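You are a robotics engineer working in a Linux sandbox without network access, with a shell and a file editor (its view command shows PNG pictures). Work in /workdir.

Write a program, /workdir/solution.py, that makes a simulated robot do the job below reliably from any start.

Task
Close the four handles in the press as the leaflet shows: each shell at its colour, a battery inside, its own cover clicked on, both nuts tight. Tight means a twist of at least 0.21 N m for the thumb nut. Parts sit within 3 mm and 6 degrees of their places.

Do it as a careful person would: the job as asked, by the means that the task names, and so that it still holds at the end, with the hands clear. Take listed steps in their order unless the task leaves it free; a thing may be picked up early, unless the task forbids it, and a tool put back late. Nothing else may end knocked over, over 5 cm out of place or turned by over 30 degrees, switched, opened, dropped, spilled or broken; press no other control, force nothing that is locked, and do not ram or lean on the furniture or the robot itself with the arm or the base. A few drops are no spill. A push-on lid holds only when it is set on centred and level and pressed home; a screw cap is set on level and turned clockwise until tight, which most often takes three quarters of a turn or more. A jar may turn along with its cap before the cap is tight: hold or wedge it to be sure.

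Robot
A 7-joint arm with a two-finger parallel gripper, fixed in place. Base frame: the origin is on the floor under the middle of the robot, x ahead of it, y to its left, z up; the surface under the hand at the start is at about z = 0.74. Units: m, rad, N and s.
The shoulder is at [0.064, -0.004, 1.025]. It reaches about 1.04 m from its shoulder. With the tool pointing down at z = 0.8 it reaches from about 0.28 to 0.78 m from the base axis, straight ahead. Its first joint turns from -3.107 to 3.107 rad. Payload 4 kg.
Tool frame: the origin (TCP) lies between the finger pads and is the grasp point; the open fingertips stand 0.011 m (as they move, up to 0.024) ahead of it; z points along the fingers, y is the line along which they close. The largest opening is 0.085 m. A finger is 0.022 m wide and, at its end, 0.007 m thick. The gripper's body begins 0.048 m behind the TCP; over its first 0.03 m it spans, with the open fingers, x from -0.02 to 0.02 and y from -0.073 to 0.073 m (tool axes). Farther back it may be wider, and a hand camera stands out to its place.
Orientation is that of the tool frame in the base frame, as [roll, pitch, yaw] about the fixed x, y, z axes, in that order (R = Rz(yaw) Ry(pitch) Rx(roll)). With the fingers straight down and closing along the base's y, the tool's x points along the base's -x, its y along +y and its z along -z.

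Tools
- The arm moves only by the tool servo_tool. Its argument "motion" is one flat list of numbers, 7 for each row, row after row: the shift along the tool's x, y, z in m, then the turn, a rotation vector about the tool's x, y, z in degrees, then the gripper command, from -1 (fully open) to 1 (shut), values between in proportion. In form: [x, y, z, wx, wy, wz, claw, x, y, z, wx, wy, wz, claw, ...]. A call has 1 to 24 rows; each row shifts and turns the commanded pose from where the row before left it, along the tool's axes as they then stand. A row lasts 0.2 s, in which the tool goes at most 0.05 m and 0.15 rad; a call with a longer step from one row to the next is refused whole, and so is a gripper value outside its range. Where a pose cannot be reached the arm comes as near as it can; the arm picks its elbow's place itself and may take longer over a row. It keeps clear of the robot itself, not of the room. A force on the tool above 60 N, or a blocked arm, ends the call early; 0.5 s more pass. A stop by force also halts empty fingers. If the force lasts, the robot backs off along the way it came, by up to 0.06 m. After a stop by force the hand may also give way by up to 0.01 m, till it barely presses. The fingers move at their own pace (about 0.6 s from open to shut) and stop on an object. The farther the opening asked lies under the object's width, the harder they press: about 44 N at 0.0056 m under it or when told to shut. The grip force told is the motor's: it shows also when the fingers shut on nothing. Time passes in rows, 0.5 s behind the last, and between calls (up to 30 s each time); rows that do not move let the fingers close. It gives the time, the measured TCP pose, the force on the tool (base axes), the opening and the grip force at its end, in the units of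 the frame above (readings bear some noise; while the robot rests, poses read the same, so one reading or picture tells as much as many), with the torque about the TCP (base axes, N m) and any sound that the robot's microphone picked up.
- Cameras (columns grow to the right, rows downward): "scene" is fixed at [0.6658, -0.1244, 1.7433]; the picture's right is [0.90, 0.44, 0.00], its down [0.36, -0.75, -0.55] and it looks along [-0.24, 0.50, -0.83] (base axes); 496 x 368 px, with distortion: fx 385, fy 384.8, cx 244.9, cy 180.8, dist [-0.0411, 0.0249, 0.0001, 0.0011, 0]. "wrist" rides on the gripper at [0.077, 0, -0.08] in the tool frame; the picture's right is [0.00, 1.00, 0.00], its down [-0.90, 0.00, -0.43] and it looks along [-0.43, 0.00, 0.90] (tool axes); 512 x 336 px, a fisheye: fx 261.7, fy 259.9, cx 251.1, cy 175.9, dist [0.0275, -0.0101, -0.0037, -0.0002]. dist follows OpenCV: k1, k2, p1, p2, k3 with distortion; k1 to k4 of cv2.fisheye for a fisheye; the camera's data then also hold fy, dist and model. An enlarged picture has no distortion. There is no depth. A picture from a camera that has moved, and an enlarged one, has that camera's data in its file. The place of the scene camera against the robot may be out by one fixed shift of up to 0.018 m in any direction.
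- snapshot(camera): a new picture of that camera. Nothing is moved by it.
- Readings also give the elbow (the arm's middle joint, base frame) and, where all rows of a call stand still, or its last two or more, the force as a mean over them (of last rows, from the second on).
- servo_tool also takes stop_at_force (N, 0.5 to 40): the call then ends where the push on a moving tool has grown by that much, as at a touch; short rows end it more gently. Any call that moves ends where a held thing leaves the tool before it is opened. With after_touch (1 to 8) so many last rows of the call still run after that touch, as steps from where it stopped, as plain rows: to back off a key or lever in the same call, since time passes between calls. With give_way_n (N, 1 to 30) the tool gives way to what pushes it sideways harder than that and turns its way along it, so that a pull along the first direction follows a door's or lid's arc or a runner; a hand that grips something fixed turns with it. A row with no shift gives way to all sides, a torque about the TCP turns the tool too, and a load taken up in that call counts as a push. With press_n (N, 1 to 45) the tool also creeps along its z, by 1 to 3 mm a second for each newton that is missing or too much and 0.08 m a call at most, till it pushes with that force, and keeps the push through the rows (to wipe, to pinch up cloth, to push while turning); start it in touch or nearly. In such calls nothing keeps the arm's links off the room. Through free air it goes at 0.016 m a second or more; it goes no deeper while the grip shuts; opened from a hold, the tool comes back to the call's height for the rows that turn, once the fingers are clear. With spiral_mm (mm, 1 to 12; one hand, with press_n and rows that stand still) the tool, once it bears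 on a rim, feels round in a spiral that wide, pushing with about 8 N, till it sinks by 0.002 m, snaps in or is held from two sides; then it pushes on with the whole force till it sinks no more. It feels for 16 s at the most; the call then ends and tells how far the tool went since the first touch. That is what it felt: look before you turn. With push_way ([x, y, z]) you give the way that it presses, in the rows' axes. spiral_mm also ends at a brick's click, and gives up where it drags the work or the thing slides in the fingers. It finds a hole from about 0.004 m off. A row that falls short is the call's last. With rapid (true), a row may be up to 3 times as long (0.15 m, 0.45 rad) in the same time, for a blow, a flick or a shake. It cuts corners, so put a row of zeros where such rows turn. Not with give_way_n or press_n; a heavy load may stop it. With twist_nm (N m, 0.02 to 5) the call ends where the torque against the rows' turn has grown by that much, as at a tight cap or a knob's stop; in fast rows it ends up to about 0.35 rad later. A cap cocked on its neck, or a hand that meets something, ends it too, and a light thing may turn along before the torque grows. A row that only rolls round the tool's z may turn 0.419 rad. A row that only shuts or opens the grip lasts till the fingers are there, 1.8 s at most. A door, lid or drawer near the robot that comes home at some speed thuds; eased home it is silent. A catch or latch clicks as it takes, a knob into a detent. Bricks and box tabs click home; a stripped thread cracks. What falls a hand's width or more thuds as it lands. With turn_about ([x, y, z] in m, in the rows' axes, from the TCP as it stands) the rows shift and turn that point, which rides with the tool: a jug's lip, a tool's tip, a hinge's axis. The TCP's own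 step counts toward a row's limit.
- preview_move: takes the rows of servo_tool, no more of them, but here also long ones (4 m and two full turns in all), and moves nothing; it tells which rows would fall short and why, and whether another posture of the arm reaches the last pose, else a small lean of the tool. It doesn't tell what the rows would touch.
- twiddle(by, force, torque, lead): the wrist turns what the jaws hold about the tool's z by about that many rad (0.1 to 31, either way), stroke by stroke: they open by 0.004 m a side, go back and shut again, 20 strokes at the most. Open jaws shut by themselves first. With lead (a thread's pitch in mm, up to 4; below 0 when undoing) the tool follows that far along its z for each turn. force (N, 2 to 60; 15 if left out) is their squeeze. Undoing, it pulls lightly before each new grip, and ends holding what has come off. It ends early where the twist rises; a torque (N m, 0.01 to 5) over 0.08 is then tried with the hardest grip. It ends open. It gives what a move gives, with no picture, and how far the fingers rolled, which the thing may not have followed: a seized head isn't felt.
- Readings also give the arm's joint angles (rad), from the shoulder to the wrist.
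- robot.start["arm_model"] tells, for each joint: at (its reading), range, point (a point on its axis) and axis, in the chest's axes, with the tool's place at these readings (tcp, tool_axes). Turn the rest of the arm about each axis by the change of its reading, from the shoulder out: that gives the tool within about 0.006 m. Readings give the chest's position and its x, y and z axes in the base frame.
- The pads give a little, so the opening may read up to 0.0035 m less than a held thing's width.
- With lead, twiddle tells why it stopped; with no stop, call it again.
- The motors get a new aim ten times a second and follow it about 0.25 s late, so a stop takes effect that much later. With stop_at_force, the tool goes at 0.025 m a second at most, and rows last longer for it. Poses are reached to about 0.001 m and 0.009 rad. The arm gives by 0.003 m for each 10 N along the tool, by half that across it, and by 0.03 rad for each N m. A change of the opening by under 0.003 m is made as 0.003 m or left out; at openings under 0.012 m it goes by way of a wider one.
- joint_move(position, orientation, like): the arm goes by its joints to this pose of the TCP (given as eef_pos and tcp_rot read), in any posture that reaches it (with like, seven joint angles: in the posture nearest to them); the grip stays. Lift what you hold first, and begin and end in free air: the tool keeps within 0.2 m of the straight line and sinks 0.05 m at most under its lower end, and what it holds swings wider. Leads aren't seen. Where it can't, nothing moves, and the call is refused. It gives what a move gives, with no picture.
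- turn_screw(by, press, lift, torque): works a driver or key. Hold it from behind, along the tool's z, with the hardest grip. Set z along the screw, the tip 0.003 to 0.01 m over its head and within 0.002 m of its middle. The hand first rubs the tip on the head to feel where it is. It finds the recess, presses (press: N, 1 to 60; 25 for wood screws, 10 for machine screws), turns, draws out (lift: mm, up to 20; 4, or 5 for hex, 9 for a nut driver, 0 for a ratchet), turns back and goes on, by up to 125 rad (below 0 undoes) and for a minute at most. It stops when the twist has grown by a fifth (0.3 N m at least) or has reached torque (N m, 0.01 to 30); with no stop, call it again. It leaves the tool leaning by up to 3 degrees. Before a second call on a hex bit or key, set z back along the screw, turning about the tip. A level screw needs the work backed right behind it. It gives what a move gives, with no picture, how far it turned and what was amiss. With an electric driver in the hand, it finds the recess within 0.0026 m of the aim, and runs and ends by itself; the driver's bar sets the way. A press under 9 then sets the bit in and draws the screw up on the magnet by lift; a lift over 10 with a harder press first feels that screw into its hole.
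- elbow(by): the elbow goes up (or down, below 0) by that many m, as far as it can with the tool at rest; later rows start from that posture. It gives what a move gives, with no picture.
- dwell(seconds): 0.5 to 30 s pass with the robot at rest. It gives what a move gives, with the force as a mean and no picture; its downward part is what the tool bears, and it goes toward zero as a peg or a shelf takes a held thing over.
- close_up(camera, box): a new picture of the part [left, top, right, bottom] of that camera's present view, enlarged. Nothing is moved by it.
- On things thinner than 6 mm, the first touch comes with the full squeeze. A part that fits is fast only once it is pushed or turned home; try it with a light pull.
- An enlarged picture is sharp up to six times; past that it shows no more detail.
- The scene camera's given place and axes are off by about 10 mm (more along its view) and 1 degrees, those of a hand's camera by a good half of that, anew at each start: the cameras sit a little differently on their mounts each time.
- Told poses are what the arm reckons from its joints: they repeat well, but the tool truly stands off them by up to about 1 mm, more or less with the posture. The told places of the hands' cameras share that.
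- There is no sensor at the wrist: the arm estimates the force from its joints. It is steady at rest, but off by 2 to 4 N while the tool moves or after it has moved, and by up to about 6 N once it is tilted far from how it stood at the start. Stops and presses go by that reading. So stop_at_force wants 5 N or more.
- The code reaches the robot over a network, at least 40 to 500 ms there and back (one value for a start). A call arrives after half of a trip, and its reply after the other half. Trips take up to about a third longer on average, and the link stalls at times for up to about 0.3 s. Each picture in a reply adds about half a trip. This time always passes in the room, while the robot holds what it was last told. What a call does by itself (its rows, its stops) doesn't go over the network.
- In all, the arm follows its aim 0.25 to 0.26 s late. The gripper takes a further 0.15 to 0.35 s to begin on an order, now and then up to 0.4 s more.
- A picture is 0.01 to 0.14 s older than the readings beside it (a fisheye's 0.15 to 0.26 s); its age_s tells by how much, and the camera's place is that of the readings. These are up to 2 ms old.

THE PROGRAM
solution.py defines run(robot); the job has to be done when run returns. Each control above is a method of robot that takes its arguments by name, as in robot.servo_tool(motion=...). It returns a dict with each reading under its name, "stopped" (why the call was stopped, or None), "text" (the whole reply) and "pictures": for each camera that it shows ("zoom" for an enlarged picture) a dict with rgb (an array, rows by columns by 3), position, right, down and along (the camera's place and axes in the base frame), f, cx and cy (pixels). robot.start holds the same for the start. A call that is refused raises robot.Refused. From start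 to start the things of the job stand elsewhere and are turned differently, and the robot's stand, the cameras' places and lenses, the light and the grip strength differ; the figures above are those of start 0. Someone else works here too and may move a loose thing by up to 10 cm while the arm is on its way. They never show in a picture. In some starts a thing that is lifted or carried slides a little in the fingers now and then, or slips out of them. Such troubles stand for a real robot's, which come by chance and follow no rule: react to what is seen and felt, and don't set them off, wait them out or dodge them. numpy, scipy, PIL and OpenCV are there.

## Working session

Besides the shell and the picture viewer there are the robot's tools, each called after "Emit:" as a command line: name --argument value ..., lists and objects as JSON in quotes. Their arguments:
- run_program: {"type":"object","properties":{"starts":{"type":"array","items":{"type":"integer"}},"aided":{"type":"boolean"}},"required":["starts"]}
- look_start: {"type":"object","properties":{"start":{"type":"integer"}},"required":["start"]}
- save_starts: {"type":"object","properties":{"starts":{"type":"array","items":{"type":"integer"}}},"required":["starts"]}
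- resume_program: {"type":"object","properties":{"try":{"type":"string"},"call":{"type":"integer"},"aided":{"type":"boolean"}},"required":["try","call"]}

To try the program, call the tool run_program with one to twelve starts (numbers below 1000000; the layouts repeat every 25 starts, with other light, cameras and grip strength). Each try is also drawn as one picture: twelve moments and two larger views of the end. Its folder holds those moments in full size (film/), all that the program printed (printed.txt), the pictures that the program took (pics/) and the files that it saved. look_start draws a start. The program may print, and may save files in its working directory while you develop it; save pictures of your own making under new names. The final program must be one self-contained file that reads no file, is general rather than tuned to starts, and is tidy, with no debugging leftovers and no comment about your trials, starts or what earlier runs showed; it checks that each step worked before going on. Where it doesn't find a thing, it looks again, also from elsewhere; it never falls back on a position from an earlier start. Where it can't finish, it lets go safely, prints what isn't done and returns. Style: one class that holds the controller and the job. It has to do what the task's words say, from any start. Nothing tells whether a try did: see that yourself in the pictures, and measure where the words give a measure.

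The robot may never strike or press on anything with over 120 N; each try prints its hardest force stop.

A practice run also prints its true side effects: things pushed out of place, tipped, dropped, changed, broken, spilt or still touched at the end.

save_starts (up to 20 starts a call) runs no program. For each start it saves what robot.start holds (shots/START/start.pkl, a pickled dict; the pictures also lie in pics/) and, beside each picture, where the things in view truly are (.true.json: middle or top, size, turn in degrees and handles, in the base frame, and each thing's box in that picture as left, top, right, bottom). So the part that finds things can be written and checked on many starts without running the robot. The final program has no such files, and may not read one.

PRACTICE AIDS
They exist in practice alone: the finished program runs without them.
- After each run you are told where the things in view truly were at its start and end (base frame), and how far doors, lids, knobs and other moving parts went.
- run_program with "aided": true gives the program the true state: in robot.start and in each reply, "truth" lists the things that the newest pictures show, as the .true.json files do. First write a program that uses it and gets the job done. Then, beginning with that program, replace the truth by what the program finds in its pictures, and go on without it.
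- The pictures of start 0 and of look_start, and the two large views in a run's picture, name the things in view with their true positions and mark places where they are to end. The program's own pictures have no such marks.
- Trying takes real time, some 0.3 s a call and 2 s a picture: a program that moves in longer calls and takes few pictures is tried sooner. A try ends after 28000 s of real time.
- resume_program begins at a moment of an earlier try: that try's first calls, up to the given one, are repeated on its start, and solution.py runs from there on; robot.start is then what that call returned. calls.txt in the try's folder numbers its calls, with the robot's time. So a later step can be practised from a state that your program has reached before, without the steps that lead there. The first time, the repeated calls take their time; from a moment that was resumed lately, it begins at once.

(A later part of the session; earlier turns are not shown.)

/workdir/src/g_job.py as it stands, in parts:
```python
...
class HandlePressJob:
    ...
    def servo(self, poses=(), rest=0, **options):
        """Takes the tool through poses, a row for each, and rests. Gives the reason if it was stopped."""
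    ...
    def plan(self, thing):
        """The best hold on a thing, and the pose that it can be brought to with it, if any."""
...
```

Emit:
run_program --starts '[75,76,77,78,79,80,81,82,83,84,85,86]' --aided true

```text
start 75: the program ran to its end; ended at 1845 s after 810 calls; force stops 1, the hardest at 60 N; side effects: none; picture: runs/018_start75/film.png
truly, at the start (base frame, m): pink handle shell middle [0.37, 0.768, 0.754], turned 104.0 degrees; battery pack middle [0.279, 0.455, 0.752], turned 18.0 degrees; green handle shell middle [0.215, 0.639, 0.754], turned 34.0 degrees; battery pack middle [0.332, 0.409, 0.752], turned 53.0 degrees; yellow handle shell middle [0.226, 0.834, 0.754], turned 105.0 degrees; battery pack middle [0.402, 0.368, 0.752], turned -133.0 degrees; blue handle shell middle [0.126, 0.551, 0.754], turned -88.0 degrees; battery pack middle [0.465, 0.281, 0.752], turned 61.0 degrees; clamp bar middle [0.276, 0.317, 0.748], turned -46.0 degrees; pink handle cover middle [0.58, 0.158, 0.756], turned 45.0 degrees; green handle cover middle [0.683, 0.26, 0.756], turned 45.0 degrees; yellow handle cover middle [0.527, 0.212, 0.756], turned 45.0 degrees; blue handle cover middle [0.629, 0.314, 0.756], turned 45.0 degrees; thumb nut middle [0.115, 0.748, 0.748], turned -132.0 degrees; thumb nut middle [0.88, 0.256, 0.748], turned 2.0 degrees; cover rest middle [0.606, 0.237, 0.746], turned -45.0 degrees
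truly, at the end (base frame, m): pink handle shell middle [0.381, 0.558, 0.768], turned 44.0 degrees; battery pack middle [0.368, 0.546, 0.768], turned 46.0 degrees; green handle shell middle [0.43, 0.508, 0.767], turned 45.0 degrees; yellow handle shell middle [0.479, 0.459, 0.767], turned 45.0 degrees; blue handle shell middle [0.529, 0.409, 0.767], turned 45.0 degrees; clamp bar middle [0.276, 0.317, 0.748], turned -46.0 degrees; pink handle cover middle [0.58, 0.158, 0.756], turned 45.0 degrees; green handle cover middle [0.429, 0.507, 0.783], turned 45.0 degrees; yellow handle cover middle [0.479, 0.458, 0.784], turned 45.0 degrees; blue handle cover middle [0.528, 0.408, 0.784], turned 45.0 degrees; thumb nut middle [0.115, 0.748, 0.748], turned -132.0 degrees; thumb nut middle [0.88, 0.256, 0.748], turned 2.0 degrees; cover rest middle [0.606, 0.237, 0.746], turned -45.0 degrees; leaflet middle [0.668, 0.625, 0.873], turned -38.0 degrees
Stopped, as a cover could not be put in its place. Not done: 2 x cover, 1 x bar, 2 x nut

start 76: the program ran to its end; ended at 1869 s after 745 calls; force stops 0; side effects: none; picture: runs/018_start76/film.png
truly, at the start (base frame, m): pink handle shell middle [0.252, 0.599, 0.754], turned 29.0 degrees; battery pack middle [0.248, 0.421, 0.752], turned -26.0 degrees; green handle shell middle [0.165, 0.488, 0.754], turned -77.0 degrees; battery pack middle [0.324, 0.382, 0.752], turned 53.0 degrees; yellow handle shell middle [0.252, 0.735, 0.754], turned 62.0 degrees; battery pack middle [0.383, 0.324, 0.752], turned 47.0 degrees; blue handle shell middle [0.077, 0.662, 0.754], turned 166.0 degrees; battery pack middle [0.455, 0.217, 0.752], turned -59.0 degrees; clamp bar middle [0.19, 0.344, 0.748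], turned -43.0 degrees; pink handle cover middle [0.597, 0.126, 0.756], turned 43.0 degrees; green handle cover middle [0.702, 0.224, 0.756], turned 43.0 degrees; yellow handle cover middle [0.545, 0.182, 0.756], turned 43.0 degrees; blue handle cover middle [0.65, 0.28, 0.756], turned 43.0 degrees; thumb nut middle [0.141, 0.763, 0.748], turned -151.0 degrees; thumb nut middle [0.609, 0.008, 0.748], turned 14.0 degrees
truly, at the end (base frame, m): pink handle shell middle [0.381, 0.486, 0.768], turned 45.0 degrees; battery pack middle [0.418, 0.426, 0.768], turned -134.0 degrees; green handle shell middle [0.429, 0.437, 0.768], turned 45.0 degrees; battery pack middle [0.369, 0.474, 0.768], turned 45.0 degrees; yellow handle shell middle [0.479, 0.387, 0.767], turned 45.0 degrees; blue handle shell middle [0.529, 0.339, 0.767], turned 45.0 degrees; clamp bar middle [0.19, 0.344, 0.748], turned -43.0 degrees; pink handle cover middle [0.597, 0.126, 0.756], turned 43.0 degrees; green handle cover middle [0.702, 0.224, 0.756], turned 43.0 degrees; yellow handle cover middle [0.478, 0.386, 0.784], turned 45.0 degrees; blue handle cover middle [0.528, 0.338, 0.784], turned 45.0 degrees; thumb nut middle [0.141, 0.763, 0.748], turned -151.0 degrees; thumb nut middle [0.609, 0.008, 0.748], turned 14.0 degrees; cover rest middle [0.625, 0.204, 0.746], turned -47.0 degrees; leaflet middle [0.563, 0.629, 0.873], turned -50.0 degrees
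Stopped, as a cover could not be put in its place. Not done: 3 x cover, 1 x bar, 2 x nut

start 77: the program ran to its end; ended at 1980 s after 612 calls; force stops 0; side effects: none; picture: runs/018_start77/film.png
truly, at the start (base frame, m): pink handle shell middle [0.659, 0.218, 0.754], turned 84.0 degrees; battery pack middle [0.449, -0.097, 0.752], turned 90.0 degrees; green handle shell middle [0.458, 0.271, 0.754], turned -96.0 degrees; battery pack middle [0.447, 0.095, 0.752], turned 54.0 degrees; yellow handle shell middle [0.578, 0.391, 0.754], turned 109.0 degrees; battery pack middle [0.43, 0.016, 0.752], turned -75.0 degrees; blue handle shell middle [0.371, 0.409, 0.754], turned -171.0 degrees; battery pack middle [0.383, -0.401, 0.752], turned 147.0 degrees; clamp bar middle [0.357, 0.012, 0.748], turned 97.0 degrees; pink handle cover middle [0.467, -0.306, 0.756], turned 2.0 degrees; green handle cover middle [0.611, -0.302, 0.756], turned 2.0 degrees; yellow handle cover middle [0.465, -0.23, 0.756], turned 2.0 degrees; blue handle cover middle [0.608, -0.226, 0.756], turned 2.0 degrees; thumb nut middle [0.499, 0.445, 0.748], turned 176.0 degrees; thumb nut middle [0.532, -0.425, 0.748], turned 78.0 degrees; cover rest middle [0.539, -0.266, 0.746], turned -88.0 degrees
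truly, at the end (base frame, m): pink handle shell middle [0.564, 0.125, 0.767], turned 0.0 degrees; green handle shell middle [0.563, 0.055, 0.767], turned 0.0 degrees; yellow handle shell middle [0.563, -0.015, 0.767], turned 0.0 degrees; blue handle shell middle [0.564, -0.085, 0.767], turned 0.0 degrees; clamp bar middle [0.552, 0.021, 0.796], turned -90.0 degrees; pink handle cover middle [0.563, 0.125, 0.784], turned 0.0 degrees; green handle cover middle [0.562, 0.055, 0.784], turned 0.0 degrees; yellow handle cover middle [0.561, -0.015, 0.784], turned 0.0 degrees; blue handle cover middle [0.562, -0.085, 0.784], turned 0.0 degrees; thumb nut middle [0.551, 0.178, 0.813], turned -99.0 degrees; thumb nut middle [0.551, -0.138, 0.813], turned 166.0 degrees; cover rest middle [0.539, -0.266, 0.746], turned -88.0 degrees; leaflet middle [0.814, 0.088, 0.873], turned -86.0 degrees
Done: four handles are closed and clamped, and both nuts are tight.

start 78: the program ran to its end; ended at 1772 s after 595 calls; force stops 2, the hardest at 107 N; side effects: none; picture: runs/018_start78/film.png
truly, at the start (base frame, m): pink handle shell middle [0.375, 0.588, 0.754], turned -96.0 degrees; battery pack middle [0.184, 0.43, 0.752], turned -134.0 degrees; green handle shell middle [0.281, 0.484, 0.754], turned 12.0 degrees; battery pack middle [0.504, 0.286, 0.752], turned -41.0 degrees; yellow handle shell middle [0.257, 0.657, 0.754], turned 8.0 degrees; battery pack middle [0.377, 0.321, 0.752], turned -60.0 degrees; blue handle shell middle [0.126, 0.555, 0.754], turned -137.0 degrees; battery pack middle [0.545, 0.082, 0.752], turned 145.0 degrees; clamp bar middle [0.371, 0.241, 0.748], turned -42.0 degrees; pink handle cover middle [0.674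, 0.12, 0.756], turned 41.0 degrees; green handle cover middle [0.782, 0.216, 0.756], turned 41.0 degrees; yellow handle cover middle [0.623, 0.178, 0.756], turned 41.0 degrees; blue handle cover middle [0.732, 0.273, 0.756], turned 41.0 degrees; thumb nut middle [0.195, 0.79, 0.748], turned 48.0 degrees; thumb nut middle [0.863, 0.131, 0.748], turned 16.0 degrees
truly, at the end (base frame, m): pink handle shell middle [0.451, 0.487, 0.767], turned 45.0 degrees; green handle shell middle [0.5, 0.437, 0.767], turned 45.0 degrees; yellow handle shell middle [0.55, 0.388, 0.767], turned 45.0 degrees; blue handle shell middle [0.6, 0.339, 0.767], turned 45.0 degrees; clamp bar middle [0.517, 0.403, 0.796], turned 135.0 degrees; pink handle cover middle [0.45, 0.486, 0.784], turned 45.0 degrees; green handle cover middle [0.499, 0.436, 0.784], turned 45.0 degrees; yellow handle cover middle [0.55, 0.387, 0.784], turned 45.0 degrees; blue handle cover middle [0.599, 0.338, 0.784], turned 45.0 degrees; thumb nut middle [0.405, 0.515, 0.813], turned 42.0 degrees; thumb nut middle [0.629, 0.292, 0.813], turned -126.0 degrees; cover rest middle [0.704, 0.198, 0.746], turned -49.0 degrees; leaflet middle [0.726, 0.566, 0.873], turned -38.0 degrees
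Done: four handles are closed and clamped, and both nuts are tight.

start 79: the program ran to its end; ended at 1302 s after 440 calls; force stops 0; side effects: none; picture: runs/018_start79/film.png
truly, at the start (base frame, m): pink handle shell middle [0.321, 0.664, 0.754], turned 29.0 degrees; battery pack middle [0.071, 0.457, 0.752], turned -75.0 degrees; green handle shell middle [0.159, 0.564, 0.754], turned 45.0 degrees; battery pack middle [0.5, 0.521, 0.752], turned -89.0 degrees; yellow handle shell middle [0.198, 0.725, 0.754], turned -91.0 degrees; battery pack middle [0.443, 0.156, 0.752], turned 69.0 degrees; blue handle shell middle [0.031, 0.686, 0.754], turned -146.0 degrees; battery pack middle [0.562, 0.014, 0.752], turned 136.0 degrees; clamp bar middle [0.277, 0.327, 0.748], turned -36.0 degrees; pink handle cover middle [0.587, 0.177, 0.756], turned 46.0 degrees; green handle cover middle [0.687, 0.281, 0.756], turned 46.0 degrees; yellow handle cover middle [0.533, 0.23, 0.756], turned 46.0 degrees; blue handle cover middle [0.633, 0.333, 0.756], turned 46.0 degrees; thumb nut middle [0.091, 0.758, 0.748], turned -131.0 degrees; thumb nut middle [0.68, 0.037, 0.748], turned 44.0 degrees; cover rest middle [0.611, 0.256, 0.746], turned -44.0 degrees
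truly, at the end (base frame, m): pink handle shell middle [0.345, 0.521, 0.768], turned 45.0 degrees; battery pack middle [0.071, 0.457, 0.752], turned -75.0 degrees; green handle shell middle [0.395, 0.472, 0.768], turned 45.0 degrees; battery pack middle [0.5, 0.521, 0.752], turned -89.0 degrees; yellow handle shell middle [0.203, 0.738, 0.754], turned -92.0 degrees; battery pack middle [0.443, 0.156, 0.752], turned 69.0 degrees; blue handle shell middle [0.3, 0.669, 0.754], turned -15.0 degrees; battery pack middle [0.562, 0.014, 0.752], turned 136.0 degrees; clamp bar middle [0.277, 0.327, 0.748], turned -36.0 degrees; pink handle cover middle [0.587, 0.177, 0.756], turned 46.0 degrees; green handle cover middle [0.687, 0.281, 0.756], turned 46.0 degrees; yellow handle cover middle [0.533, 0.23, 0.756], turned 46.0 degrees; blue handle cover middle [0.633, 0.333, 0.756], turned 46.0 degrees; thumb nut middle [0.091, 0.758, 0.748], turned -131.0 degrees; thumb nut middle [0.68, 0.037, 0.748], turned 44.0 degrees; cover rest middle [0.611, 0.256, 0.746], turned -44.0 degrees
Stopped, as a shell could not be put in its place. Not done: 2 x shell, 4 x battery, 4 x cover, 1 x bar, 2 x nut

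start 80: the program ran to its end; ended at 817 s after 252 calls; force stops 0; side effects: none; picture: runs/018_start80/film.png
truly, at the start (base frame, m): pink handle shell middle [0.332, 0.556, 0.754], turned -17.0 degrees; battery pack middle [0.289, 0.377, 0.752], turned 47.0 degrees; green handle shell middle [0.243, 0.43, 0.754], turned 30.0 degrees; battery pack middle [0.352, 0.327, 0.752], turned 44.0 degrees; yellow handle shell middle [0.184, 0.598, 0.754], turned -57.0 degrees; battery pack middle [0.417, 0.246, 0.752], turned 17.0 degrees; blue handle shell middle [0.149, 0.48, 0.754], turned 54.0 degrees; battery pack middle [0.513, 0.179, 0.752], turned 29.0 degrees; clamp bar middle [0.307, 0.237, 0.748], turned -46.0 degrees; pink handle cover middle [0.594, 0.023, 0.756], turned 43.0 degrees; green handle cover middle [0.699, 0.122, 0.756], turned 43.0 degrees; yellow handle cover middle [0.542, 0.078, 0.756], turned 43.0 degrees; blue handle cover middle [0.646, 0.177, 0.756], turned 43.0 degrees; thumb nut middle [0.062, 0.549, 0.748], turned 76.0 degrees; thumb nut middle [0.768, 0.041, 0.748], turned -101.0 degrees
truly, at the end (base frame, m): pink handle shell middle [0.416, 0.452, 0.768], turned 46.0 degrees; battery pack middle [0.289, 0.377, 0.752], turned 46.0 degrees; green handle shell middle [0.466, 0.402, 0.768], turned 45.0 degrees; battery pack middle [0.454, 0.389, 0.768], turned 45.0 degrees; yellow handle shell middle [0.515, 0.352, 0.768], turned 45.0 degrees; battery pack middle [0.417, 0.246, 0.752], turned 17.0 degrees; blue handle shell middle [0.564, 0.302, 0.768], turned 45.0 degrees; battery pack middle [0.551, 0.289, 0.768], turned 45.0 degrees; clamp bar middle [0.307, 0.237, 0.748], turned -46.0 degrees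; pink handle cover middle [0.594, 0.023, 0.756], turned 43.0 degrees; green handle cover middle [0.699, 0.122, 0.756], turned 43.0 degrees; yellow handle cover middle [0.542, 0.078, 0.756], turned 43.0 degrees; blue handle cover middle [0.646, 0.177, 0.756], turned 43.0 degrees; thumb nut middle [0.062, 0.549, 0.748], turned 76.0 degrees; thumb nut middle [0.768, 0.041, 0.748], turned -101.0 degrees; cover rest middle [0.621, 0.101, 0.746], turned -47.0 degrees
Stopped, as no hold was found on a battery. Not done: 3 x battery, 4 x cover, 1 x bar, 2 x nut

start 81: the program ran to its end; ended at 822 s after 341 calls; force stops 0; side effects: none; picture: runs/018_start81/film.png
truly, at the start (base frame, m): pink handle shell middle [0.303, 0.492, 0.754], turned 34.0 degrees; battery pack middle [0.065, 0.606, 0.752], turned 161.0 degrees; green handle shell middle [0.252, 0.349, 0.754], turned 174.0 degrees; battery pack middle [0.332, 0.265, 0.752], turned 58.0 degrees; yellow handle shell middle [0.226, 0.629, 0.754], turned 17.0 degrees; battery pack middle [0.414, 0.212, 0.752], turned -69.0 degrees; blue handle shell middle [0.08, 0.476, 0.754], turned 60.0 degrees; battery pack middle [0.478, 0.13, 0.752], turned -36.0 degrees; clamp bar middle [0.349, 0.132, 0.748], turned -44.0 degrees; pink handle cover middle [0.603, 0.01, 0.756], turned 49.0 degrees; green handle cover middle [0.697, 0.12, 0.756], turned 49.0 degrees; yellow handle cover middle [0.546, 0.06, 0.756], turned 49.0 degrees; blue handle cover middle [0.64, 0.169, 0.756], turned 49.0 degrees; thumb nut middle [0.316, 0.686, 0.748], turned -178.0 degrees; thumb nut middle [0.805, 0.03, 0.748], turned -57.0 degrees; leaflet middle [0.586, 0.535, 0.873], turned -34.0 degrees
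truly, at the end (base frame, m): pink handle shell middle [0.381, 0.416, 0.768], turned 46.0 degrees; battery pack middle [0.469, 0.306, 0.768], turned 46.0 degrees; green handle shell middle [0.43, 0.367, 0.768], turned 45.0 degrees; battery pack middle [0.418, 0.355, 0.768], turned 45.0 degrees; yellow handle shell middle [0.48, 0.317, 0.768], turned 45.0 degrees; battery pack middle [0.518, 0.255, 0.768], turned -134.0 degrees; blue handle shell middle [0.529, 0.267, 0.768], turned 45.0 degrees; battery pack middle [0.369, 0.404, 0.768], turned 45.0 degrees; clamp bar middle [0.348, 0.132, 0.748], turned -44.0 degrees; pink handle cover middle [0.603, 0.01, 0.756], turned 49.0 degrees; green handle cover middle [0.697, 0.12, 0.756], turned 49.0 degrees; yellow handle cover middle [0.546, 0.06, 0.756], turned 49.0 degrees; blue handle cover middle [0.64, 0.169, 0.756], turned 49.0 degrees; thumb nut middle [0.316, 0.686, 0.748], turned -178.0 degrees; thumb nut middle [0.805, 0.03, 0.748], turned -57.0 degrees; cover rest middle [0.622, 0.091, 0.746], turned -41.0 degrees
Stopped, as no hold was found on a battery. Not done: 1 x battery, 4 x cover, 1 x bar, 2 x nut

start 82: the program ran to its end; ended at 1095 s after 440 calls; force stops 0; side effects: none; picture: runs/018_start82/film.png
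truly, at the start (base frame, m): pink handle shell middle [0.224, 0.624, 0.754], turned -142.0 degrees; battery pack middle [0.158, 0.438, 0.752], turned 46.0 degrees; green handle shell middle [0.117, 0.535, 0.754], turned -18.0 degrees; battery pack middle [0.257, 0.358, 0.752], turned -12.0 degrees; yellow handle shell middle [0.134, 0.776, 0.754], turned -155.0 degrees; battery pack middle [0.356, 0.266, 0.752], turned -118.0 degrees; blue handle shell middle [0.007, 0.579, 0.754], turned 58.0 degrees; battery pack middle [0.356, 0.096, 0.752], turned 48.0 degrees; clamp bar middle [0.184, 0.313, 0.748], turned -40.0 degrees; pink handle cover middle [0.497, 0.114, 0.756], turned 49.0 degrees; green handle cover middle [0.591, 0.223, 0.756], turned 49.0 degrees; yellow handle cover middle [0.439, 0.164, 0.756], turned 49.0 degrees; blue handle cover middle [0.534, 0.273, 0.756], turned 49.0 degrees; thumb nut middle [0.071, 0.678, 0.748], turned 55.0 degrees; thumb nut middle [0.605, 0.076, 0.748], turned 12.0 degrees
truly, at the end (base frame, m): pink handle shell middle [0.274, 0.522, 0.768], turned 45.0 degrees; battery pack middle [0.158, 0.438, 0.752], turned 46.0 degrees; green handle shell middle [0.324, 0.473, 0.768], turned 45.0 degrees; battery pack middle [0.257, 0.358, 0.752], turned -12.0 degrees; yellow handle shell middle [0.16, 0.684, 0.754], turned 0.0 degrees; battery pack middle [0.356, 0.266, 0.752], turned -118.0 degrees; blue handle shell middle [0.422, 0.373, 0.768], turned 45.0 degrees; battery pack middle [0.356, 0.096, 0.752], turned 48.0 degrees; clamp bar middle [0.184, 0.313, 0.748], turned -40.0 degrees; pink handle cover middle [0.497, 0.114, 0.756], turned 49.0 degrees; green handle cover middle [0.591, 0.223, 0.756], turned 49.0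 degrees; yellow handle cover middle [0.439, 0.164, 0.756], turned 49.0 degrees; blue handle cover middle [0.534, 0.273, 0.756], turned 49.0 degrees; thumb nut middle [0.071, 0.678, 0.748], turned 55.0 degrees; thumb nut middle [0.605, 0.076, 0.748], turned 12.0 degrees; leaflet middle [0.512, 0.589, 0.873], turned -45.0 degrees
Stopped, as a shell could not be put in its place. Not done: 1 x shell, 4 x battery, 4 x cover, 1 x bar, 2 x nut

start 83: the program ran to its end; ended at 1512 s after 539 calls; force stops 0; side effects: cp nut on the floor; picture: runs/018_start83/film.png
truly, at the start (base frame, m): pink handle shell middle [0.261, 0.629, 0.754], turned 135.0 degrees; battery pack middle [0.297, 0.407, 0.752], turned 56.0 degrees; green handle shell middle [0.231, 0.501, 0.754], turned 110.0 degrees; battery pack middle [0.357, 0.348, 0.752], turned -146.0 degrees; yellow handle shell middle [0.24, 0.758, 0.754], turned 145.0 degrees; battery pack middle [0.414, 0.281, 0.752], turned 101.0 degrees; blue handle shell middle [0.101, 0.528, 0.754], turned 46.0 degrees; battery pack middle [0.677, 0.055, 0.752], turned 100.0 degrees; clamp bar middle [0.28, 0.274, 0.748], turned -50.0 degrees; pink handle cover middle [0.54, 0.097, 0.756], turned 38.0 degrees; green handle cover middle [0.654, 0.185, 0.756], turned 38.0 degrees; yellow handle cover middle [0.494, 0.157, 0.756], turned 38.0 degrees; blue handle cover middle [0.608, 0.245, 0.756], turned 38.0 degrees; thumb nut middle [0.098, 0.647, 0.748], turned 177.0 degrees; thumb nut middle [0.822, 0.154, 0.748], turned 60.0 degrees; cover rest middle [0.575, 0.172, 0.746], turned -52.0 degrees
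truly, at the end (base frame, m): pink handle shell middle [0.381, 0.487, 0.767], turned 45.0 degrees; green handle shell middle [0.43, 0.437, 0.767], turned 45.0 degrees; yellow handle shell middle [0.48, 0.388, 0.767], turned 45.0 degrees; blue handle shell middle [0.528, 0.338, 0.767], turned 45.0 degrees; clamp bar middle [0.447, 0.404, 0.796], turned -45.0 degrees; pink handle cover middle [0.38, 0.486, 0.784], turned 45.0 degrees; green handle cover middle [0.429, 0.436, 0.784], turned 45.0 degrees; yellow handle cover middle [0.479, 0.387, 0.784], turned 45.0 degrees; blue handle cover middle [0.527, 0.337, 0.784], turned 45.0 degrees; thumb nut middle [0.822, 0.154, 0.748], turned 60.0 degrees; cover rest middle [0.575, 0.172, 0.746], turned -52.0 degrees; leaflet middle [0.602, 0.623, 0.873], turned -36.0 degrees
Stopped, as a nut was not found. Not done: 2 x nut

start 84: the program ran to its end; ended at 1682 s after 687 calls; force stops 0; side effects: none; picture: runs/018_start84/film.png
truly, at the start (base frame, m): pink handle shell middle [0.222, 0.622, 0.754], turned -135.0 degrees; battery pack middle [0.211, 0.467, 0.752], turned 46.0 degrees; green handle shell middle [0.118, 0.563, 0.754], turned 107.0 degrees; battery pack middle [0.265, 0.397, 0.752], turned 38.0 degrees; yellow handle shell middle [0.262, 0.822, 0.754], turned -155.0 degrees; battery pack middle [0.492, 0.533, 0.752], turned 131.0 degrees; blue handle shell middle [0.074, 0.697, 0.754], turned 28.0 degrees; battery pack middle [0.338, 0.329, 0.752], turned -41.0 degrees; clamp bar middle [0.267, 0.291, 0.748], turned -44.0 degrees; pink handle cover middle [0.524, 0.207, 0.756], turned 43.0 degrees; green handle cover middle [0.629, 0.306, 0.756], turned 43.0 degrees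; yellow handle cover middle [0.472, 0.263, 0.756], turned 43.0 degrees; blue handle cover middle [0.577, 0.361, 0.756], turned 43.0 degrees; thumb nut middle [0.16, 0.86, 0.748], turned 15.0 degrees; thumb nut middle [0.721, 0.225, 0.748], turned -147.0 degrees; cover rest middle [0.551, 0.285, 0.746], turned -47.0 degrees
truly, at the end (base frame, m): pink handle shell middle [0.309, 0.557, 0.768], turned 45.0 degrees; battery pack middle [0.296, 0.544, 0.768], turned 45.0 degrees; green handle shell middle [0.359, 0.507, 0.768], turned 45.0 degrees; battery pack middle [0.307, 0.378, 0.766], turned 89.0 degrees; yellow handle shell middle [0.408, 0.458, 0.768], turned 45.0 degrees; battery pack middle [0.396, 0.446, 0.768], turned 45.0 degrees; blue handle shell middle [0.458, 0.409, 0.768], turned 45.0 degrees; battery pack middle [0.447, 0.398, 0.768], turned -134.0 degrees; clamp bar middle [0.267, 0.291, 0.748], turned -44.0 degrees; pink handle cover middle [0.524, 0.207, 0.756], turned 43.0 degrees; green handle cover middle [0.629, 0.306, 0.756], turned 43.0 degrees; yellow handle cover middle [0.472, 0.263, 0.756], turned 43.0 degrees; blue handle cover middle [0.577, 0.361, 0.756], turned 43.0 degrees; thumb nut middle [0.16, 0.86, 0.748], turned 15.0 degrees; thumb nut middle [0.721, 0.225, 0.748], turned -147.0 degrees; cover rest middle [0.551, 0.285, 0.746], turned -47.0 degrees
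Stopped, as a battery could not be put in its place. Not done: 1 x battery, 4 x cover, 1 x bar, 2 x nut

start 85: the program ran to its end; ended at 1122 s after 389 calls; force stops 0; side effects: none; picture: runs/018_start85/film.png
truly, at the start (base frame, m): pink handle shell middle [0.374, 0.608, 0.754], turned 48.0 degrees; battery pack middle [0.208, 0.642, 0.752], turned 13.0 degrees; green handle shell middle [0.276, 0.486, 0.754], turned -95.0 degrees; battery pack middle [0.354, 0.388, 0.752], turned 15.0 degrees; yellow handle shell middle [0.415, 0.715, 0.754], turned -60.0 degrees; battery pack middle [0.434, 0.324, 0.752], turned -104.0 degrees; blue handle shell middle [0.117, 0.567, 0.754], turned 114.0 degrees; battery pack middle [0.522, 0.224, 0.752], turned -98.0 degrees; clamp bar middle [0.348, 0.264, 0.748], turned 130.0 degrees; pink handle cover middle [0.663, 0.086, 0.756], turned 45.0 degrees; green handle cover middle [0.765, 0.188, 0.756], turned 45.0 degrees; yellow handle cover middle [0.609, 0.14, 0.756], turned 45.0 degrees; blue handle cover middle [0.711, 0.241, 0.756], turned 45.0 degrees; thumb nut middle [0.224, 0.77, 0.748], turned 148.0 degrees; thumb nut middle [0.681, -0.023, 0.748], turned -37.0 degrees
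truly, at the end (base frame, m): pink handle shell middle [0.451, 0.486, 0.768], turned 45.0 degrees; battery pack middle [0.539, 0.376, 0.768], turned 43.0 degrees; green handle shell middle [0.501, 0.438, 0.768], turned 45.0 degrees; battery pack middle [0.439, 0.473, 0.768], turned 45.0 degrees; yellow handle shell middle [0.551, 0.388, 0.768], turned 45.0 degrees; battery pack middle [0.49, 0.426, 0.768], turned -135.0 degrees; blue handle shell middle [0.6, 0.338, 0.768], turned 44.0 degrees; battery pack middle [0.588, 0.327, 0.768], turned -136.0 degrees; clamp bar middle [0.348, 0.264, 0.748], turned 130.0 degrees; pink handle cover middle [0.663, 0.086, 0.756], turned 45.0 degrees; green handle cover middle [0.765, 0.188, 0.756], turned 45.0 degrees; yellow handle cover middle [0.609, 0.14, 0.756], turned 45.0 degrees; blue handle cover middle [0.67, 0.276, 0.75], turned 45.0 degrees; thumb nut middle [0.224, 0.77, 0.748], turned 148.0 degrees; thumb nut middle [0.681, -0.023, 0.748], turned -37.0 degrees; cover rest middle [0.688, 0.165, 0.746], turned -45.0 degrees
Stopped, as no hold was found on a cover. Not done: 4 x cover, 1 x bar, 2 x nut

start 86: the program ran to its end; ended at 1112 s after 363 calls; force stops 0; side effects: none; picture: runs/018_start86/film.png
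truly, at the start (base frame, m): pink handle shell middle [0.325, 0.623, 0.754], turned -150.0 degrees; battery pack middle [0.279, 0.383, 0.752], turned 57.0 degrees; green handle shell middle [0.144, 0.491, 0.754], turned -103.0 degrees; battery pack middle [0.33, 0.33, 0.752], turned 54.0 degrees; yellow handle shell middle [0.218, 0.671, 0.754], turned 32.0 degrees; battery pack middle [0.366, 0.26, 0.752], turned 75.0 degrees; blue handle shell middle [0.032, 0.621, 0.754], turned 110.0 degrees; battery pack middle [0.486, 0.202, 0.752], turned 3.0 degrees; clamp bar middle [0.292, 0.244, 0.748], turned -45.0 degrees; pink handle cover middle [0.627, 0.088, 0.756], turned 44.0 degrees; green handle cover middle [0.731, 0.187, 0.756], turned 44.0 degrees; yellow handle cover middle [0.575, 0.143, 0.756], turned 44.0 degrees; blue handle cover middle [0.679, 0.242, 0.756], turned 44.0 degrees; thumb nut middle [0.073, 0.696, 0.748], turned -52.0 degrees; thumb nut middle [0.713, 0.033, 0.748], turned 94.0 degrees
truly, at the end (base frame, m): pink handle shell middle [0.38, 0.487, 0.767], turned 45.0 degrees; green handle shell middle [0.431, 0.437, 0.767], turned 45.0 degrees; yellow handle shell middle [0.479, 0.388, 0.767], turned 45.0 degrees; blue handle shell middle [0.529, 0.339, 0.767], turned 45.0 degrees; clamp bar middle [0.446, 0.404, 0.796], turned -45.0 degrees; pink handle cover middle [0.379, 0.486, 0.784], turned 45.0 degrees; green handle cover middle [0.43, 0.437, 0.784], turned 45.0 degrees; yellow handle cover middle [0.478, 0.387, 0.784], turned 45.0 degrees; blue handle cover middle [0.528, 0.338, 0.784], turned 45.0 degrees; thumb nut middle [0.334, 0.516, 0.813], turned -89.0 degrees; thumb nut middle [0.558, 0.292, 0.813], turned 99.0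 degrees; cover rest middle [0.654, 0.166, 0.746], turned -46.0 degrees; leaflet middle [0.685, 0.535, 0.873], turned -34.0 degrees
Done: four handles are closed and clamped, and both nuts are tight.
```

```bash
cd /workdir && cat > my/ev <<'E'
#!/bin/sh
# ev run [from to]: the events round drops
awk -v a=${2:-0} -v b=${3:-9999} '$1>=a && $1<=b' /workdir/runs/$1/log.txt | grep -e "${G:-left \|EXAMINE close\|> take\|free_spot\|< insert False\|< take False\|< sits False\|< click False\|< centre False\|< tighten False\|thread False\|rose above\|REFUSED\|Traceback\|noplan}" | sed 's/  */ /g; s/\[ /[/g; s/ \. servo.*stopped=/ /; s/> take plan(//; s/ loose//; s/^ *\([0-9]*\) [0-9.]* /\1 /' | cut -c1-${W:-170}
E
chmod +x my/ev; for s in 75 76 79 82 84; do echo == $s; my/ev 018_start$s | head -${N:-34}; done
```

```text
== 75
19 <green shell [-50.7 279.3 -13.2 0. 0. -10.6]> hold=[-10. 0. 30.7 -0. 0. 0. ] 9 w=44 open=64 goal=True cost=0.1)
32 <blue shell [-175.8 279.7 -13.6 0. 0. -133.3]> hold=[-10. -0. 30.7 -0. -0. 180. ] 9 w=44 open=64 goal=False cost=8.0)
37 free_spot (array([-154. , 231.5, 18.1, -0.1, -0.7, -59.9]), 'lying', array([-160. , 240. , -13.6, -0. , -0. , 120. ]), 'up', np.float64(1.0), 'drop', 0, np.True_) (0.6
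39 FORCED DROP: it left the tool
54 EXAMINE close blue shell score=1.56 [-160.9 226.9 0.4] tilt=2 TRUE err [-0.5 0.7 0.3] tilt 0
56 <blue shell [-160.7 227.8 -13.3 0. 0. 105.6]> hold=[-10. 0. 40.7 -0. 0. 0. ] 19 w=44 open=64 goal=True cost=4.4)
69 <pink shell [149.8 261.6 -13.6 0. 0. 59. ]> hold=[-28.1 0. 33.2 -0. -22. -0. ] 9 w=44 open=64 goal=False cost=9.6)
74 free_spot (array([-8.7, 252.8, 19.8, -0.2, -23.1, 14.8]), 'lying', array([20. , 260. , -13.6, 0. , -0. , 15. ]), 'up', np.float64(1.0), 'drop', 0, np.True_) (0.6s)
81 <pink shell [21. 260.7 -13.4 0. -0. 15.2]> hold=[-23. 0. 39.5 -0. -8. -0. ] 16.5 w=44 open=64 goal=True cost=3.9)
94 <yellow shell [94.5 409. -13.4 0. 0. 59.9]> hold=[-20.8 0. 33.3 -0. -30. -0. ] 9 w=44 open=64 goal=False cost=9.9)
99 free_spot (array([1.7, 270.3, 20.3, 0.2, -30.2, 30. ]), 'lying', array([20. , 280. , -13.6, -0. , -0. , 30. ]), 'up', np.float64(1.0), 'drop', 0, np.True_) (0.3s)
106 <yellow shell [21.4 281.1 -13.4 -0. -0. 30. ]> hold=[-10. 0. 30.7 -0. 0. 0. ] 9 w=44 open=64 goal=True cost=0.0)
119 <black battery [-111. -44.1 -13.6 0. 0. 1.9]> hold=[0. 0. 37.5 -0. 0. 0. ] 15 w=38 open=58 goal=True cost=0.0)
140 <black battery [-127.8 -150.7 -13.6 0. 0. 15.8]> hold=[0. 0. 37.5 -0. 0. 0. ] 15 w=38 open=58 goal=True cost=0.1)
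153 <black battery [-136.2 104.8 -13.6 0. 0. -26.9]> hold=[0. 0. 37.5 -0. 0. 0. ] 15 w=38 open=58 goal=True cost=0.2)
166 <black battery [-130.9 34.6 -13.6 0. 0. 8.1]> hold=[0. 0. 37.5 -0. 0. 0. ] 15 w=38 open=58 goal=True cost=0.0)
171 FORCED DROP: it left the tool
173 < insert False (0.1s)
185 EXAMINE close black battery score=1.62 [-118.4 39.2 -2.3] tilt=4 TRUE err [-0.8 1. -0.4] tilt 0
189 <black battery [-118.2 37.7 -13.6 0. 0. 9.5]> hold=[0. 0. 37.5 -0. 0. 0. ] 15 w=38 open=58 goal=True cost=0.0)
202 <blue cover [11.2 -243.2 -1.8 0. 0. -0.4]> hold=[-5. 0. 19.7 -0. 0. 0. ] -2 w=44 open=62 goal=True cost=0.3)
220 <yellow cover [-132.6 -242.5 -1.8 0. 0. -0.4]> hold=[-5. 0. 19.7 -0. 0. 0. ] -2 w=44 open=62 goal=True cost=0.3)
238 <green cover [10.7 -319.4 -1.6 0. 0. -0.4]> hold=[-5. 0. 19.7 -0. 0. 0. ] -2 w=44 open=62 goal=True cost=0.3)
243 FORCED DROP: it left the tool
245 < insert False (0.2s)
257 EXAMINE close green cover score=1.30 [-18.4 -214.3 5.1] tilt=0 TRUE err [-0.9 0.4 3. ] tilt 180
257 <green cover tumbled [-18.4 -214.3 2.1 -0.4 -0.1 12.6]> hold=[-5. 0. 19.7 -0. 0. 0. ] -2 w=44 open=62 goal=True cost=1.0)
278 < click False (0.0s)
290 EXAMINE close green cover score=1.02 [6. 34.2 32.6] tilt=1 TRUE err [-0.3 0.4 3.6] tilt 179
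290 <green cover tumbled [5.9 34.2 29.6 -0.2 0.8 0.1]> hold=[-5. 0. 22.3 -0. 0. 0. ] 0.6 w=44 open=62 goal=True cost=2.3)
311 < click False (0.0s)
323 EXAMINE close green cover score=1.00 [7.2 34.5 32.9] tilt=1 TRUE err [0.4 0.4 3.8] tilt 179
323 <green cover tumbled [7.1 34.5 29.9 -0.1 1.1 0.2]> hold=[-15. 0. 21. -0. -8. -0.] -2 w=44 open=62 goal=True cost=2.0)
344 < click False (0.0s)
== 76
25 <yellow shell [94.2 371.7 -13. 0. 0. 16.9]> hold=[-13. 0. 32. -0. -8. -0.] 9 w=44 open=64 goal=True cost=1.0)
40 <green shell [-143.4 258. -13.2 0. 0. -122. ]> hold=[-10. 0. 30.7 -0. 0. 0. ] 9 w=44 open=64 goal=True cost=1.8)
53 <pink shell [-3.2 275.8 -13.3 0. 0. -15.6]> hold=[-23. 0. 39.5 -0. -8. -0. ] 16.5 w=44 open=64 goal=True cost=4.1)
59 < take False (0.1s)
71 EXAMINE close pink shell score=1.28 [-17.2 345.9 0.4] tilt=1 TRUE err [-0.8 -0.1 0.5] tilt 0
73 <pink shell [-16.9 346. -13.4 0. 0. -21.7]> hold=[-10. 0. 40.7 -0. 0. 0. ] 19 w=44 open=64 goal=True cost=4.2)
88 <blue shell [-83.2 445.1 -13.4 0. 0. 120.9]> hold=[-10. 0. 40.7 -0. 0. 0. ] 19 w=44 open=64 goal=True cost=4.5)
94 FORCED DROP: it left the tool
96 < insert False (0.1s)
108 EXAMINE close blue shell score=1.44 [0.7 -76.6 51.2] tilt=2 TRUE err [-1. 0.3 1.3] tilt 0
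108 <blue shell tumbled [1.1 -76.9 37.7 -1.6 -1.3 8.8]> hold=[-23. 0. 39.5 -0. -8. -0. ] 16.5 w=44 open=64 goal=True cost=3.9)
126 <black battery [-105. -11.7 -13.6 0. 0. 2.2]> hold=[0. 0. 37.5 -0. 0. 0. ] 15 w=38 open=58 goal=True cost=0.0)
139 <black battery [-106.2 71. -13.6 0. 0. 7.3]> hold=[0. 0. 37.5 -0. 0. 0. ] 15 w=38 open=58 goal=True cost=0.0)
160 <black battery [-132.2 153. -13.6 0. 0. 108.7]> hold=[0. 0. 37.5 -0. 0. 0. ] 15 w=38 open=58 goal=True cost=0.6)
175 <black battery [-129.8 -138.6 -13.6 0. 0. 76.5]> hold=[-0. -0. 37.5 -0. -0. 180. ] 15 w=38 open=58 goal=True cost=0.6)
196 <blue cover [51.4 -232.3 -1.6 0. 0. -2.1]> hold=[-5. 0. 19.7 -0. 0. 0. ] -2 w=44 open=62 goal=True cost=1.0)
215 <yellow cover [-92.2 -227.1 -2. 0. 0. -2.1]> hold=[-5. 0. 19.7 -0. 0. 0. ] -2 w=44 open=62 goal=True cost=0.3)
222 FORCED DROP: it left the tool
225 < insert False (0.8s)
237 EXAMINE close yellow cover score=1.13 [6.6 -35.9 32.9] tilt=7 TRUE err [-0.7 0.3 3. ] tilt 0
247 < click False (0.0s)
259 EXAMINE close yellow cover score=1.12 [7. -35.9 32.3] tilt=7 TRUE err [-0.4 -0.5 2.4] tilt 0
259 <yellow cover tumbled [7. -36.3 29.4 -6.6 -0.5 -0.1]> hold=[-5. 0. 22.3 -0. 0. 0. ] 0.6 w=44 open=62 goal=True cost=18.3)
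267 < take False (0.1s)
279 EXAMINE close yellow cover score=1.10 [7.5 -35.1 32.4] tilt=6 TRUE err [-0.6 -0.6 2.5] tilt 0
289 < click False (0.0s)
301 EXAMINE close yellow cover score=1.11 [7. -35.3 31.9] tilt=5 TRUE err [-0.8 -0.1 2. ] tilt 0
301 <yellow cover tumbled [7. -35.6 29. -4.9 -0.7 -0.1]> hold=[4. 0. 22.3 -0. 0. 0. ] 0.6 w=44 open=62 goal=True cost=19.2)
306 stopped in row 3: the held thing left the tool; the commanded pose is now the measured one stopped in row 3=the held thing left the tool; the commanded pose is now th
309 < take False (0.1s)
321 EXAMINE close yellow cover score=1.11 [6.7 -34.9 32.1] tilt=6 TRUE err [-0.3 0. 2.2] tilt 0
331 < click False (0.0s)
343 EXAMINE close yellow cover score=1.11 [6.4 -35.1 32.1] tilt=6 TRUE err [-0.4 -0.4 2.2] tilt 0
343 <yellow cover tumbled [6.4 -35.5 29.1 -6.3 -0.9 -0.1]> hold=[-8. 0. 23.6 -0. -8. -0. ] 0.6 w=44 open=62 goal=True cost=19.3)
== 79
23 <green shell [-92.7 265.9 -13.3 0. 0. -0.1]> hold=[-10. 0. 30.7 -0. 0. 0. ] 9 w=44 open=64 goal=True cost=0.1)
36 <pink shell [92.4 221.7 -13.4 0. 0. -16.3]> hold=[-23. 0. 39.5 -0. -8. -0. ] 16.5 w=44 open=64 goal=True cost=4.1)
52 <blue shell [-98.2 443.5 -13.3 0. 0. 169.4]> hold=[-10. 0. 40.7 -0. 0. 0. ] 19 w=44 open=64 goal=True cost=5.1)
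57 FORCED DROP: it left the tool
59 < insert False (0.2s)
71 EXAMINE close blue shell score=1.53 [5.3 283.6 -2.4] tilt=179 TRUE err [-1.4 -1.2 -2.3] tilt 180
71 <blue shell tumbled [5. 283.5 11.1 -1.2 0.6 141.5]> hold=[-31.8 0. -1.7 -0. -164.4 -0. ] rough w=44 open=70 goal=False cost=30.6)
78 free_spot (array([-4.3, 232.6, 73.2, -0. , -70. , 60. ]), 'lying', array([-6.8, 228.3, 38.9, -127.3, 0. , -120. ]), 'up', np.float64(0.0), 'drop', 0, np.False_) (0.3s)
79 FORCED DROP: it left the tool
93 EXAMINE close blue shell score=1.19 [21.8 311.7 9.9] tilt=161 TRUE err [-0.7 -1.8 -2. ] tilt 162
93 <blue shell tumbled [18.7 308.5 22.6 0.4 19.3 -133.4]> hold=[-12.6 -0. 0.3 -0. -160.7 -0. ] rough w=44 open=70 goal=False cost=27.0)
101 < take False (0.1s)
113 EXAMINE close blue shell score=1.79 [39.4 313.4 9.1] tilt=164 TRUE err [-1.4 -2.1 -2.8] tilt 162
113 <blue shell tumbled [37.4 310.1 22. -0.3 16.3 -122.6]> hold=[8.1 0. 0.3 -0. -163.7 -0. ] rough w=44 open=70 goal=False cost=28.2)
120 free_spot (array([29. , 300. , 32.8, -0. , -70. , 0. ]), 'lying', array([26.5, 300. , 38.9, -0. , 90. , 180. ]), 'up', np.float64(-0.0), 'drop', 0, np.False_) (0.3s)
137 EXAMINE close blue shell score=1.53 [90.1 277.5 1.2] tilt=7 TRUE err [0.7 -1.5 0.3] tilt 0
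141 <blue shell [89.6 278.4 -13.4 0. 0. -149. ]> hold=[-7. -0. 32. 12.6 -0. 179.6] 9 w=44 open=64 goal=False cost=9.0)
146 free_spot (array([76.5, 246.4, 19.9, -0. , -8.8, 120. ]), 'lying', array([80. , 240. , -13.6, -0. , -0. , -60. ]), 'up', np.float64(1.0), 'drop', 0, np.True_) (0.5s)
147 FORCED DROP: it left the tool
161 EXAMINE close blue shell score=1.55 [87.6 274.6 3.1] tilt=1 TRUE err [0. -2.2 2.2] tilt 0
161 <blue shell tumbled [87.4 274.4 -10.4 0.3 -1.3 -135.8]> hold=[-7. -0. 32. 12.6 -0. 179.6] 9 w=44 open=64 goal=False cost=9.0)
169 free_spot (array([76.7, 245.5, 22.7, -0.1, -7.6, 119.9]), 'lying', array([80. , 240. , -13.6, 0. , 0. , -60. ]), 'up', np.float64(1.0), 'drop', 0, np.True_) (0.6s)
179 <blue shell [80.9 239.7 -13.1 0. 0. -60.4]> hold=[-10. 0. 40.7 -0. 0. 0. ] 19 w=44 open=64 goal=True cost=4.6)
184 < take False (0.1s)
196 EXAMINE close blue shell score=1.59 [80.3 239.9 0.8] tilt=2 TRUE err [-0.5 -1.9 -0.1] tilt 0
200 <blue shell [80.9 239.5 -13.4 0. 0. -60.4]> hold=[-23. 0. 39.5 -0. -8. -0. ] 16.5 w=44 open=64 goal=True cost=4.6)
205 < take False (0.1s)
217 EXAMINE close blue shell score=1.56 [80.1 239.7 0.2] tilt=3 TRUE err [-0.5 -2.2 -0.7] tilt 0
221 <blue shell [80.7 239.7 -13.3 0. 0. -60.4]> hold=[-17. 0. 42. -0. 8. 0.] 19 w=44 open=64 goal=True cost=6.2)
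226 < take False (0.1s)
238 EXAMINE close blue shell score=1.57 [80.2 239.9 0.5] tilt=2 TRUE err [-0.6 -2. -0.4] tilt 0
242 <blue shell [80.8 239.7 -13.2 0. 0. -60.4]> hold=[-10. 0. 30.7 -0. 0. 0. ] 9 w=44 open=64 goal=False cost=6.6)
247 < take False (0.1s)
259 EXAMINE close blue shell score=1.58 [80.3 239.9 0.6] tilt=2 TRUE err [-0.5 -2. -0.3] tilt 0
== 82
21 <green shell [-94.1 225.4 -13.2 0. 0. -63. ]> hold=[-10. 0. 30.7 -0. 0. 0. ] 9 w=44 open=64 goal=True cost=0.8)
34 <blue shell [-140.4 335.5 -13.2 0. 0. 13.4]> hold=[-23. 0. 39.5 -0. -8. -0. ] 16.5 w=44 open=64 goal=True cost=4.1)
51 <pink shell [44.3 213.3 -13.5 0. 0. 173. ]> hold=[-23. 0. 39.5 -0. -8. -0. ] 16.5 w=44 open=64 goal=True cost=5.6)
67 <yellow shell [87.3 385.2 -13.3 0. 0. 159.6]> hold=[0.8 -0. 33.3 46.6 -0. 173.9] 9 w=44 open=64 goal=False cost=12.2)
72 free_spot (array([60.3, 298.5, 20.4, -0.5, -31.5, 119.9]), 'lying', array([60. , 300. , -13.6, -0. , 0. , -60. ]), 'up', np.float64(1.0), 'drop', 0, np.True_) (0.5s)
73 FORCED DROP: it left the tool
87 EXAMINE close yellow shell score=1.56 [74.3 364.2 0.2] tilt=5 TRUE err [0.1 0.8 -0.7] tilt 0
91 <yellow shell [73.4 364.1 -13.4 0. 0. -177.8]> hold=[-4.4 -0. 32.8 23.5 -0. 178.5] 9 w=44 open=64 goal=False cost=10.0)
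96 free_spot (array([58.4, 302.2, 20.2, 0. , -15.5, 119.9]), 'lying', array([60. , 300. , -13.6, -0. , 0. , -60. ]), 'up', np.float64(1.0), 'drop', 0, np.True_) (0.4s)
97 FORCED DROP: it left the tool
111 EXAMINE close yellow shell score=1.62 [67.1 354.8 1.3] tilt=2 TRUE err [-0.3 -1.9 0.5] tilt 0
115 <yellow shell [67. 355.1 -13.5 0. 0. -160. ]> hold=[-7. -0. 32. 12.6 -0. 179.6] 9 w=44 open=64 goal=False cost=9.0)
119 < take False (0.1s)
131 EXAMINE close yellow shell score=1.65 [67.1 355.3 0.7] tilt=5 TRUE err [-0.7 -1.6 -0.1] tilt 0
135 <yellow shell [67. 355.1 -13.5 0. 0. -160.1]> hold=[5. -0. 32. 12.6 -0. 179.6] 9 w=44 open=64 goal=False cost=9.8)
139 < take False (0.1s)
151 EXAMINE close yellow shell score=1.65 [66.9 355.4 1.9] tilt=4 TRUE err [-0.9 -1.6 1.1] tilt 0
155 <yellow shell [66.9 355.1 -13.4 0. 0. -160. ]> hold=[-14.4 -0. 32.8 23.5 -0. 178.5] 9 w=44 open=64 goal=False cost=10.6)
159 < take False (0.1s)
171 EXAMINE close yellow shell score=1.66 [66.9 355.3 1.3] tilt=5 TRUE err [-0.9 -1.7 0.5] tilt 0
175 <yellow shell [67. 355.1 -13.6 0. 0. -160. ]> hold=[17. -0. 32. 12.6 -0. 179.6] 9 w=44 open=64 goal=False cost=10.6)
179 < take False (0.1s)
191 EXAMINE close yellow shell score=1.66 [67.2 355.4 0.7] tilt=5 TRUE err [-0.7 -1.5 -0.2] tilt 0
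195 <yellow shell [67. 355.4 -13.4 0. 0. -160.1]> hold=[-1.9 -0. 33.2 34.3 -0. 176.7] 9 w=44 open=64 goal=False cost=10.8)
200 free_spot (array([39. , 301.3, 20.6, 0.1, -23.1, 135.1]), 'lying', array([40. , 300. , -13.6, 0. , 0. , -45. ]), 'up', np.float64(1.0), 'drop', 0, np.True_) (0.4s)
210 <yellow shell [40.4 299.9 -13.3 0. 0. -44.7]> hold=[-10. 0. 30.7 -0. 0. 0. ] 9 w=44 open=64 goal=True cost=0.5)
215 < take False (0.1s)
227 EXAMINE close yellow shell score=1.58 [39.9 299. 0.4] tilt=4 TRUE err [-0.2 -2.7 -0.4] tilt 0
231 <yellow shell [40.4 300.1 -13.5 0. 0. -44.7]> hold=[-20. 0. 30.7 -0. 0. 0. ] 9 w=44 open=64 goal=True cost=1.2)
236 < take False (0.1s)
248 EXAMINE close yellow shell score=1.63 [40.3 300. 2.1] tilt=3 TRUE err [-0.7 -1.6 1.2] tilt 0
252 <yellow shell [40.5 299.6 -13.4 0. 0. -44.7]> hold=[-7. 0. 36. -0. 8. 0.] 13 w=44 open=64 goal=True cost=2.1)
257 < take False (0.1s)
269 EXAMINE close yellow shell score=1.61 [40.3 299.2 1.1] tilt=3 TRUE err [-0.1 -2.2 0.2] tilt 0
== 84
21 <green shell [-122.8 244.8 -13.1 0. 0. 62.2]> hold=[-10. 0. 30.7 -0. 0. 0. ] 9 w=44 open=64 goal=True cost=0.0)
26 FORCED DROP: it left the tool
28 < insert False (0.2s)
40 EXAMINE close green shell score=1.14 [-116.7 234.8 -1. ] tilt=3 TRUE err [2.6 -0.5 -1.9] tilt 0
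42 <green shell [-117.6 235.1 -13.3 0. 0. 57.9]> hold=[-10. 0. 30.7 -0. 0. 0. ] 9 w=44 open=64 goal=True cost=0.0)
55 <blue shell [-58.8 370.2 -13.3 0. 0. -17. ]> hold=[-23. 0. 39.5 -0. -8. -0. ] 16.5 w=44 open=64 goal=True cost=4.3)
72 <pink shell [-8.9 212.4 -13.2 0. 0. -179.6]> hold=[-23. 0. 39.5 -0. -8. -0. ] 16.5 w=44 open=56 goal=True cost=7.4)
88 <yellow shell [161.8 326. -13.2 0. 0. 159.7]> hold=[17.6 -0. 32. 70.3 -0. 165.7] 9 w=44 open=64 goal=False cost=15.1)
93 free_spot (array([27.9, 272.9, 19.6, 0. , -45.5, -45.3]), 'lying', array([40. , 260. , -13.6, -0. , -0. , 135. ]), 'up', np.float64(1.0), 'drop', 0, np.True_) (0.4s)
103 <yellow shell [40.1 260.8 -13.4 -0. -0. 135. ]> hold=[-10. 0. 30.7 -0. 0. 0. ] 9 w=44 open=64 goal=True cost=0.8)
116 <black battery [-137. 22.9 -13.6 0. 0. -7. ]> hold=[0. 0. 37.5 -0. 0. 0. ] 15 w=38 open=58 goal=True cost=0.0)
121 FORCED DROP: it left the tool
123 < insert False (0.1s)
135 EXAMINE close black battery score=0.65 [4.4 25.5 25. ] tilt=93 TRUE err [3.2 -3.8 -3.9] tilt 90
147 EXAMINE close black battery score=0.61 [4.4 25.7 25.1] tilt=93 TRUE err [3.1 -3.6 -3.8] tilt 90
159 EXAMINE close black battery score=0.56 [-282.2 242.5 1.7] tilt=76 TRUE err [-202.8 -19.2 2.8] tilt 0
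172 EXAMINE close black battery score=0.29 [184.1 -122.6 4.2] tilt=88 TRUE err [104. -13.3 5.3] tilt 0
184 EXAMINE close black battery score=0.61 [-277.6 -60.4 10.1] tilt=91 TRUE err [-112.3 -92. 11.2] tilt 0
196 EXAMINE close black battery score=2.15 [-274. 190.4 21.2] tilt=96 TRUE err [-160.2 -50.2 22.3] tilt 0
196 <black battery tumbled [-285.9 190.4 22.6 82.7 13.9 -92.2]> hold=[0. -21.5 23.8 40.3 -40.3 83.3] rough w=53 open=79 goal=False cost=15.4)
201 < take False (0.1s)
213 EXAMINE close black battery score=1.75 [-296.8 79.1 92.4] tilt=129 TRUE err [-97.6 -145. 93.5] tilt 0
213 <black battery tumbled [-297.2 69.7 99.9 51.4 -2.3 0. ]> hold=[-0. -23.9 11.1 64.5 -64.5 72.2] rough w=53 open=79 goal=False cost=19.0)
218 < take False (0.1s)
230 EXAMINE close black battery score=0.79 [-398.6 71.7 54.2] tilt=82 TRUE err [-164.2 -222.3 55.4] tilt 0
240 <black battery [119.2 -41.4 -13.6 0. 0. 85.4]> hold=[0. 0. 37.5 -0. 0. 0. ] 15 w=38 open=58 goal=True cost=0.5)
255 <black battery [-132.9 -76.8 -13.6 0. 0. 94. ]> hold=[0. 0. 37.5 -0. 0. 0. ] 15 w=38 open=58 goal=True cost=0.6)
300 <black battery [-125.6 110.7 -13.6 0. 0. 0.9]> hold=[0. 0. 37.5 -0. 0. 0. ] 15 w=38 open=58 goal=True cost=0.1)
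305 FORCED DROP: it left the tool
307 < insert False (0.1s)
319 EXAMINE close black battery score=1.56 [-119.1 123.5 -3. ] tilt=3 TRUE err [1.6 -1.8 -1.8] tilt 0
323 <black battery [-118.9 124. -13.6 0. 0. -2.5]> hold=[0. 0. 37.5 -0. 0. 0. ] 15 w=38 open=58 goal=True cost=0.1)
328 < take False (0.1s)
340 EXAMINE close black battery score=1.60 [-119.1 125. -2.4] tilt=5 TRUE err [0.6 -0.8 -1.3] tilt 0
```

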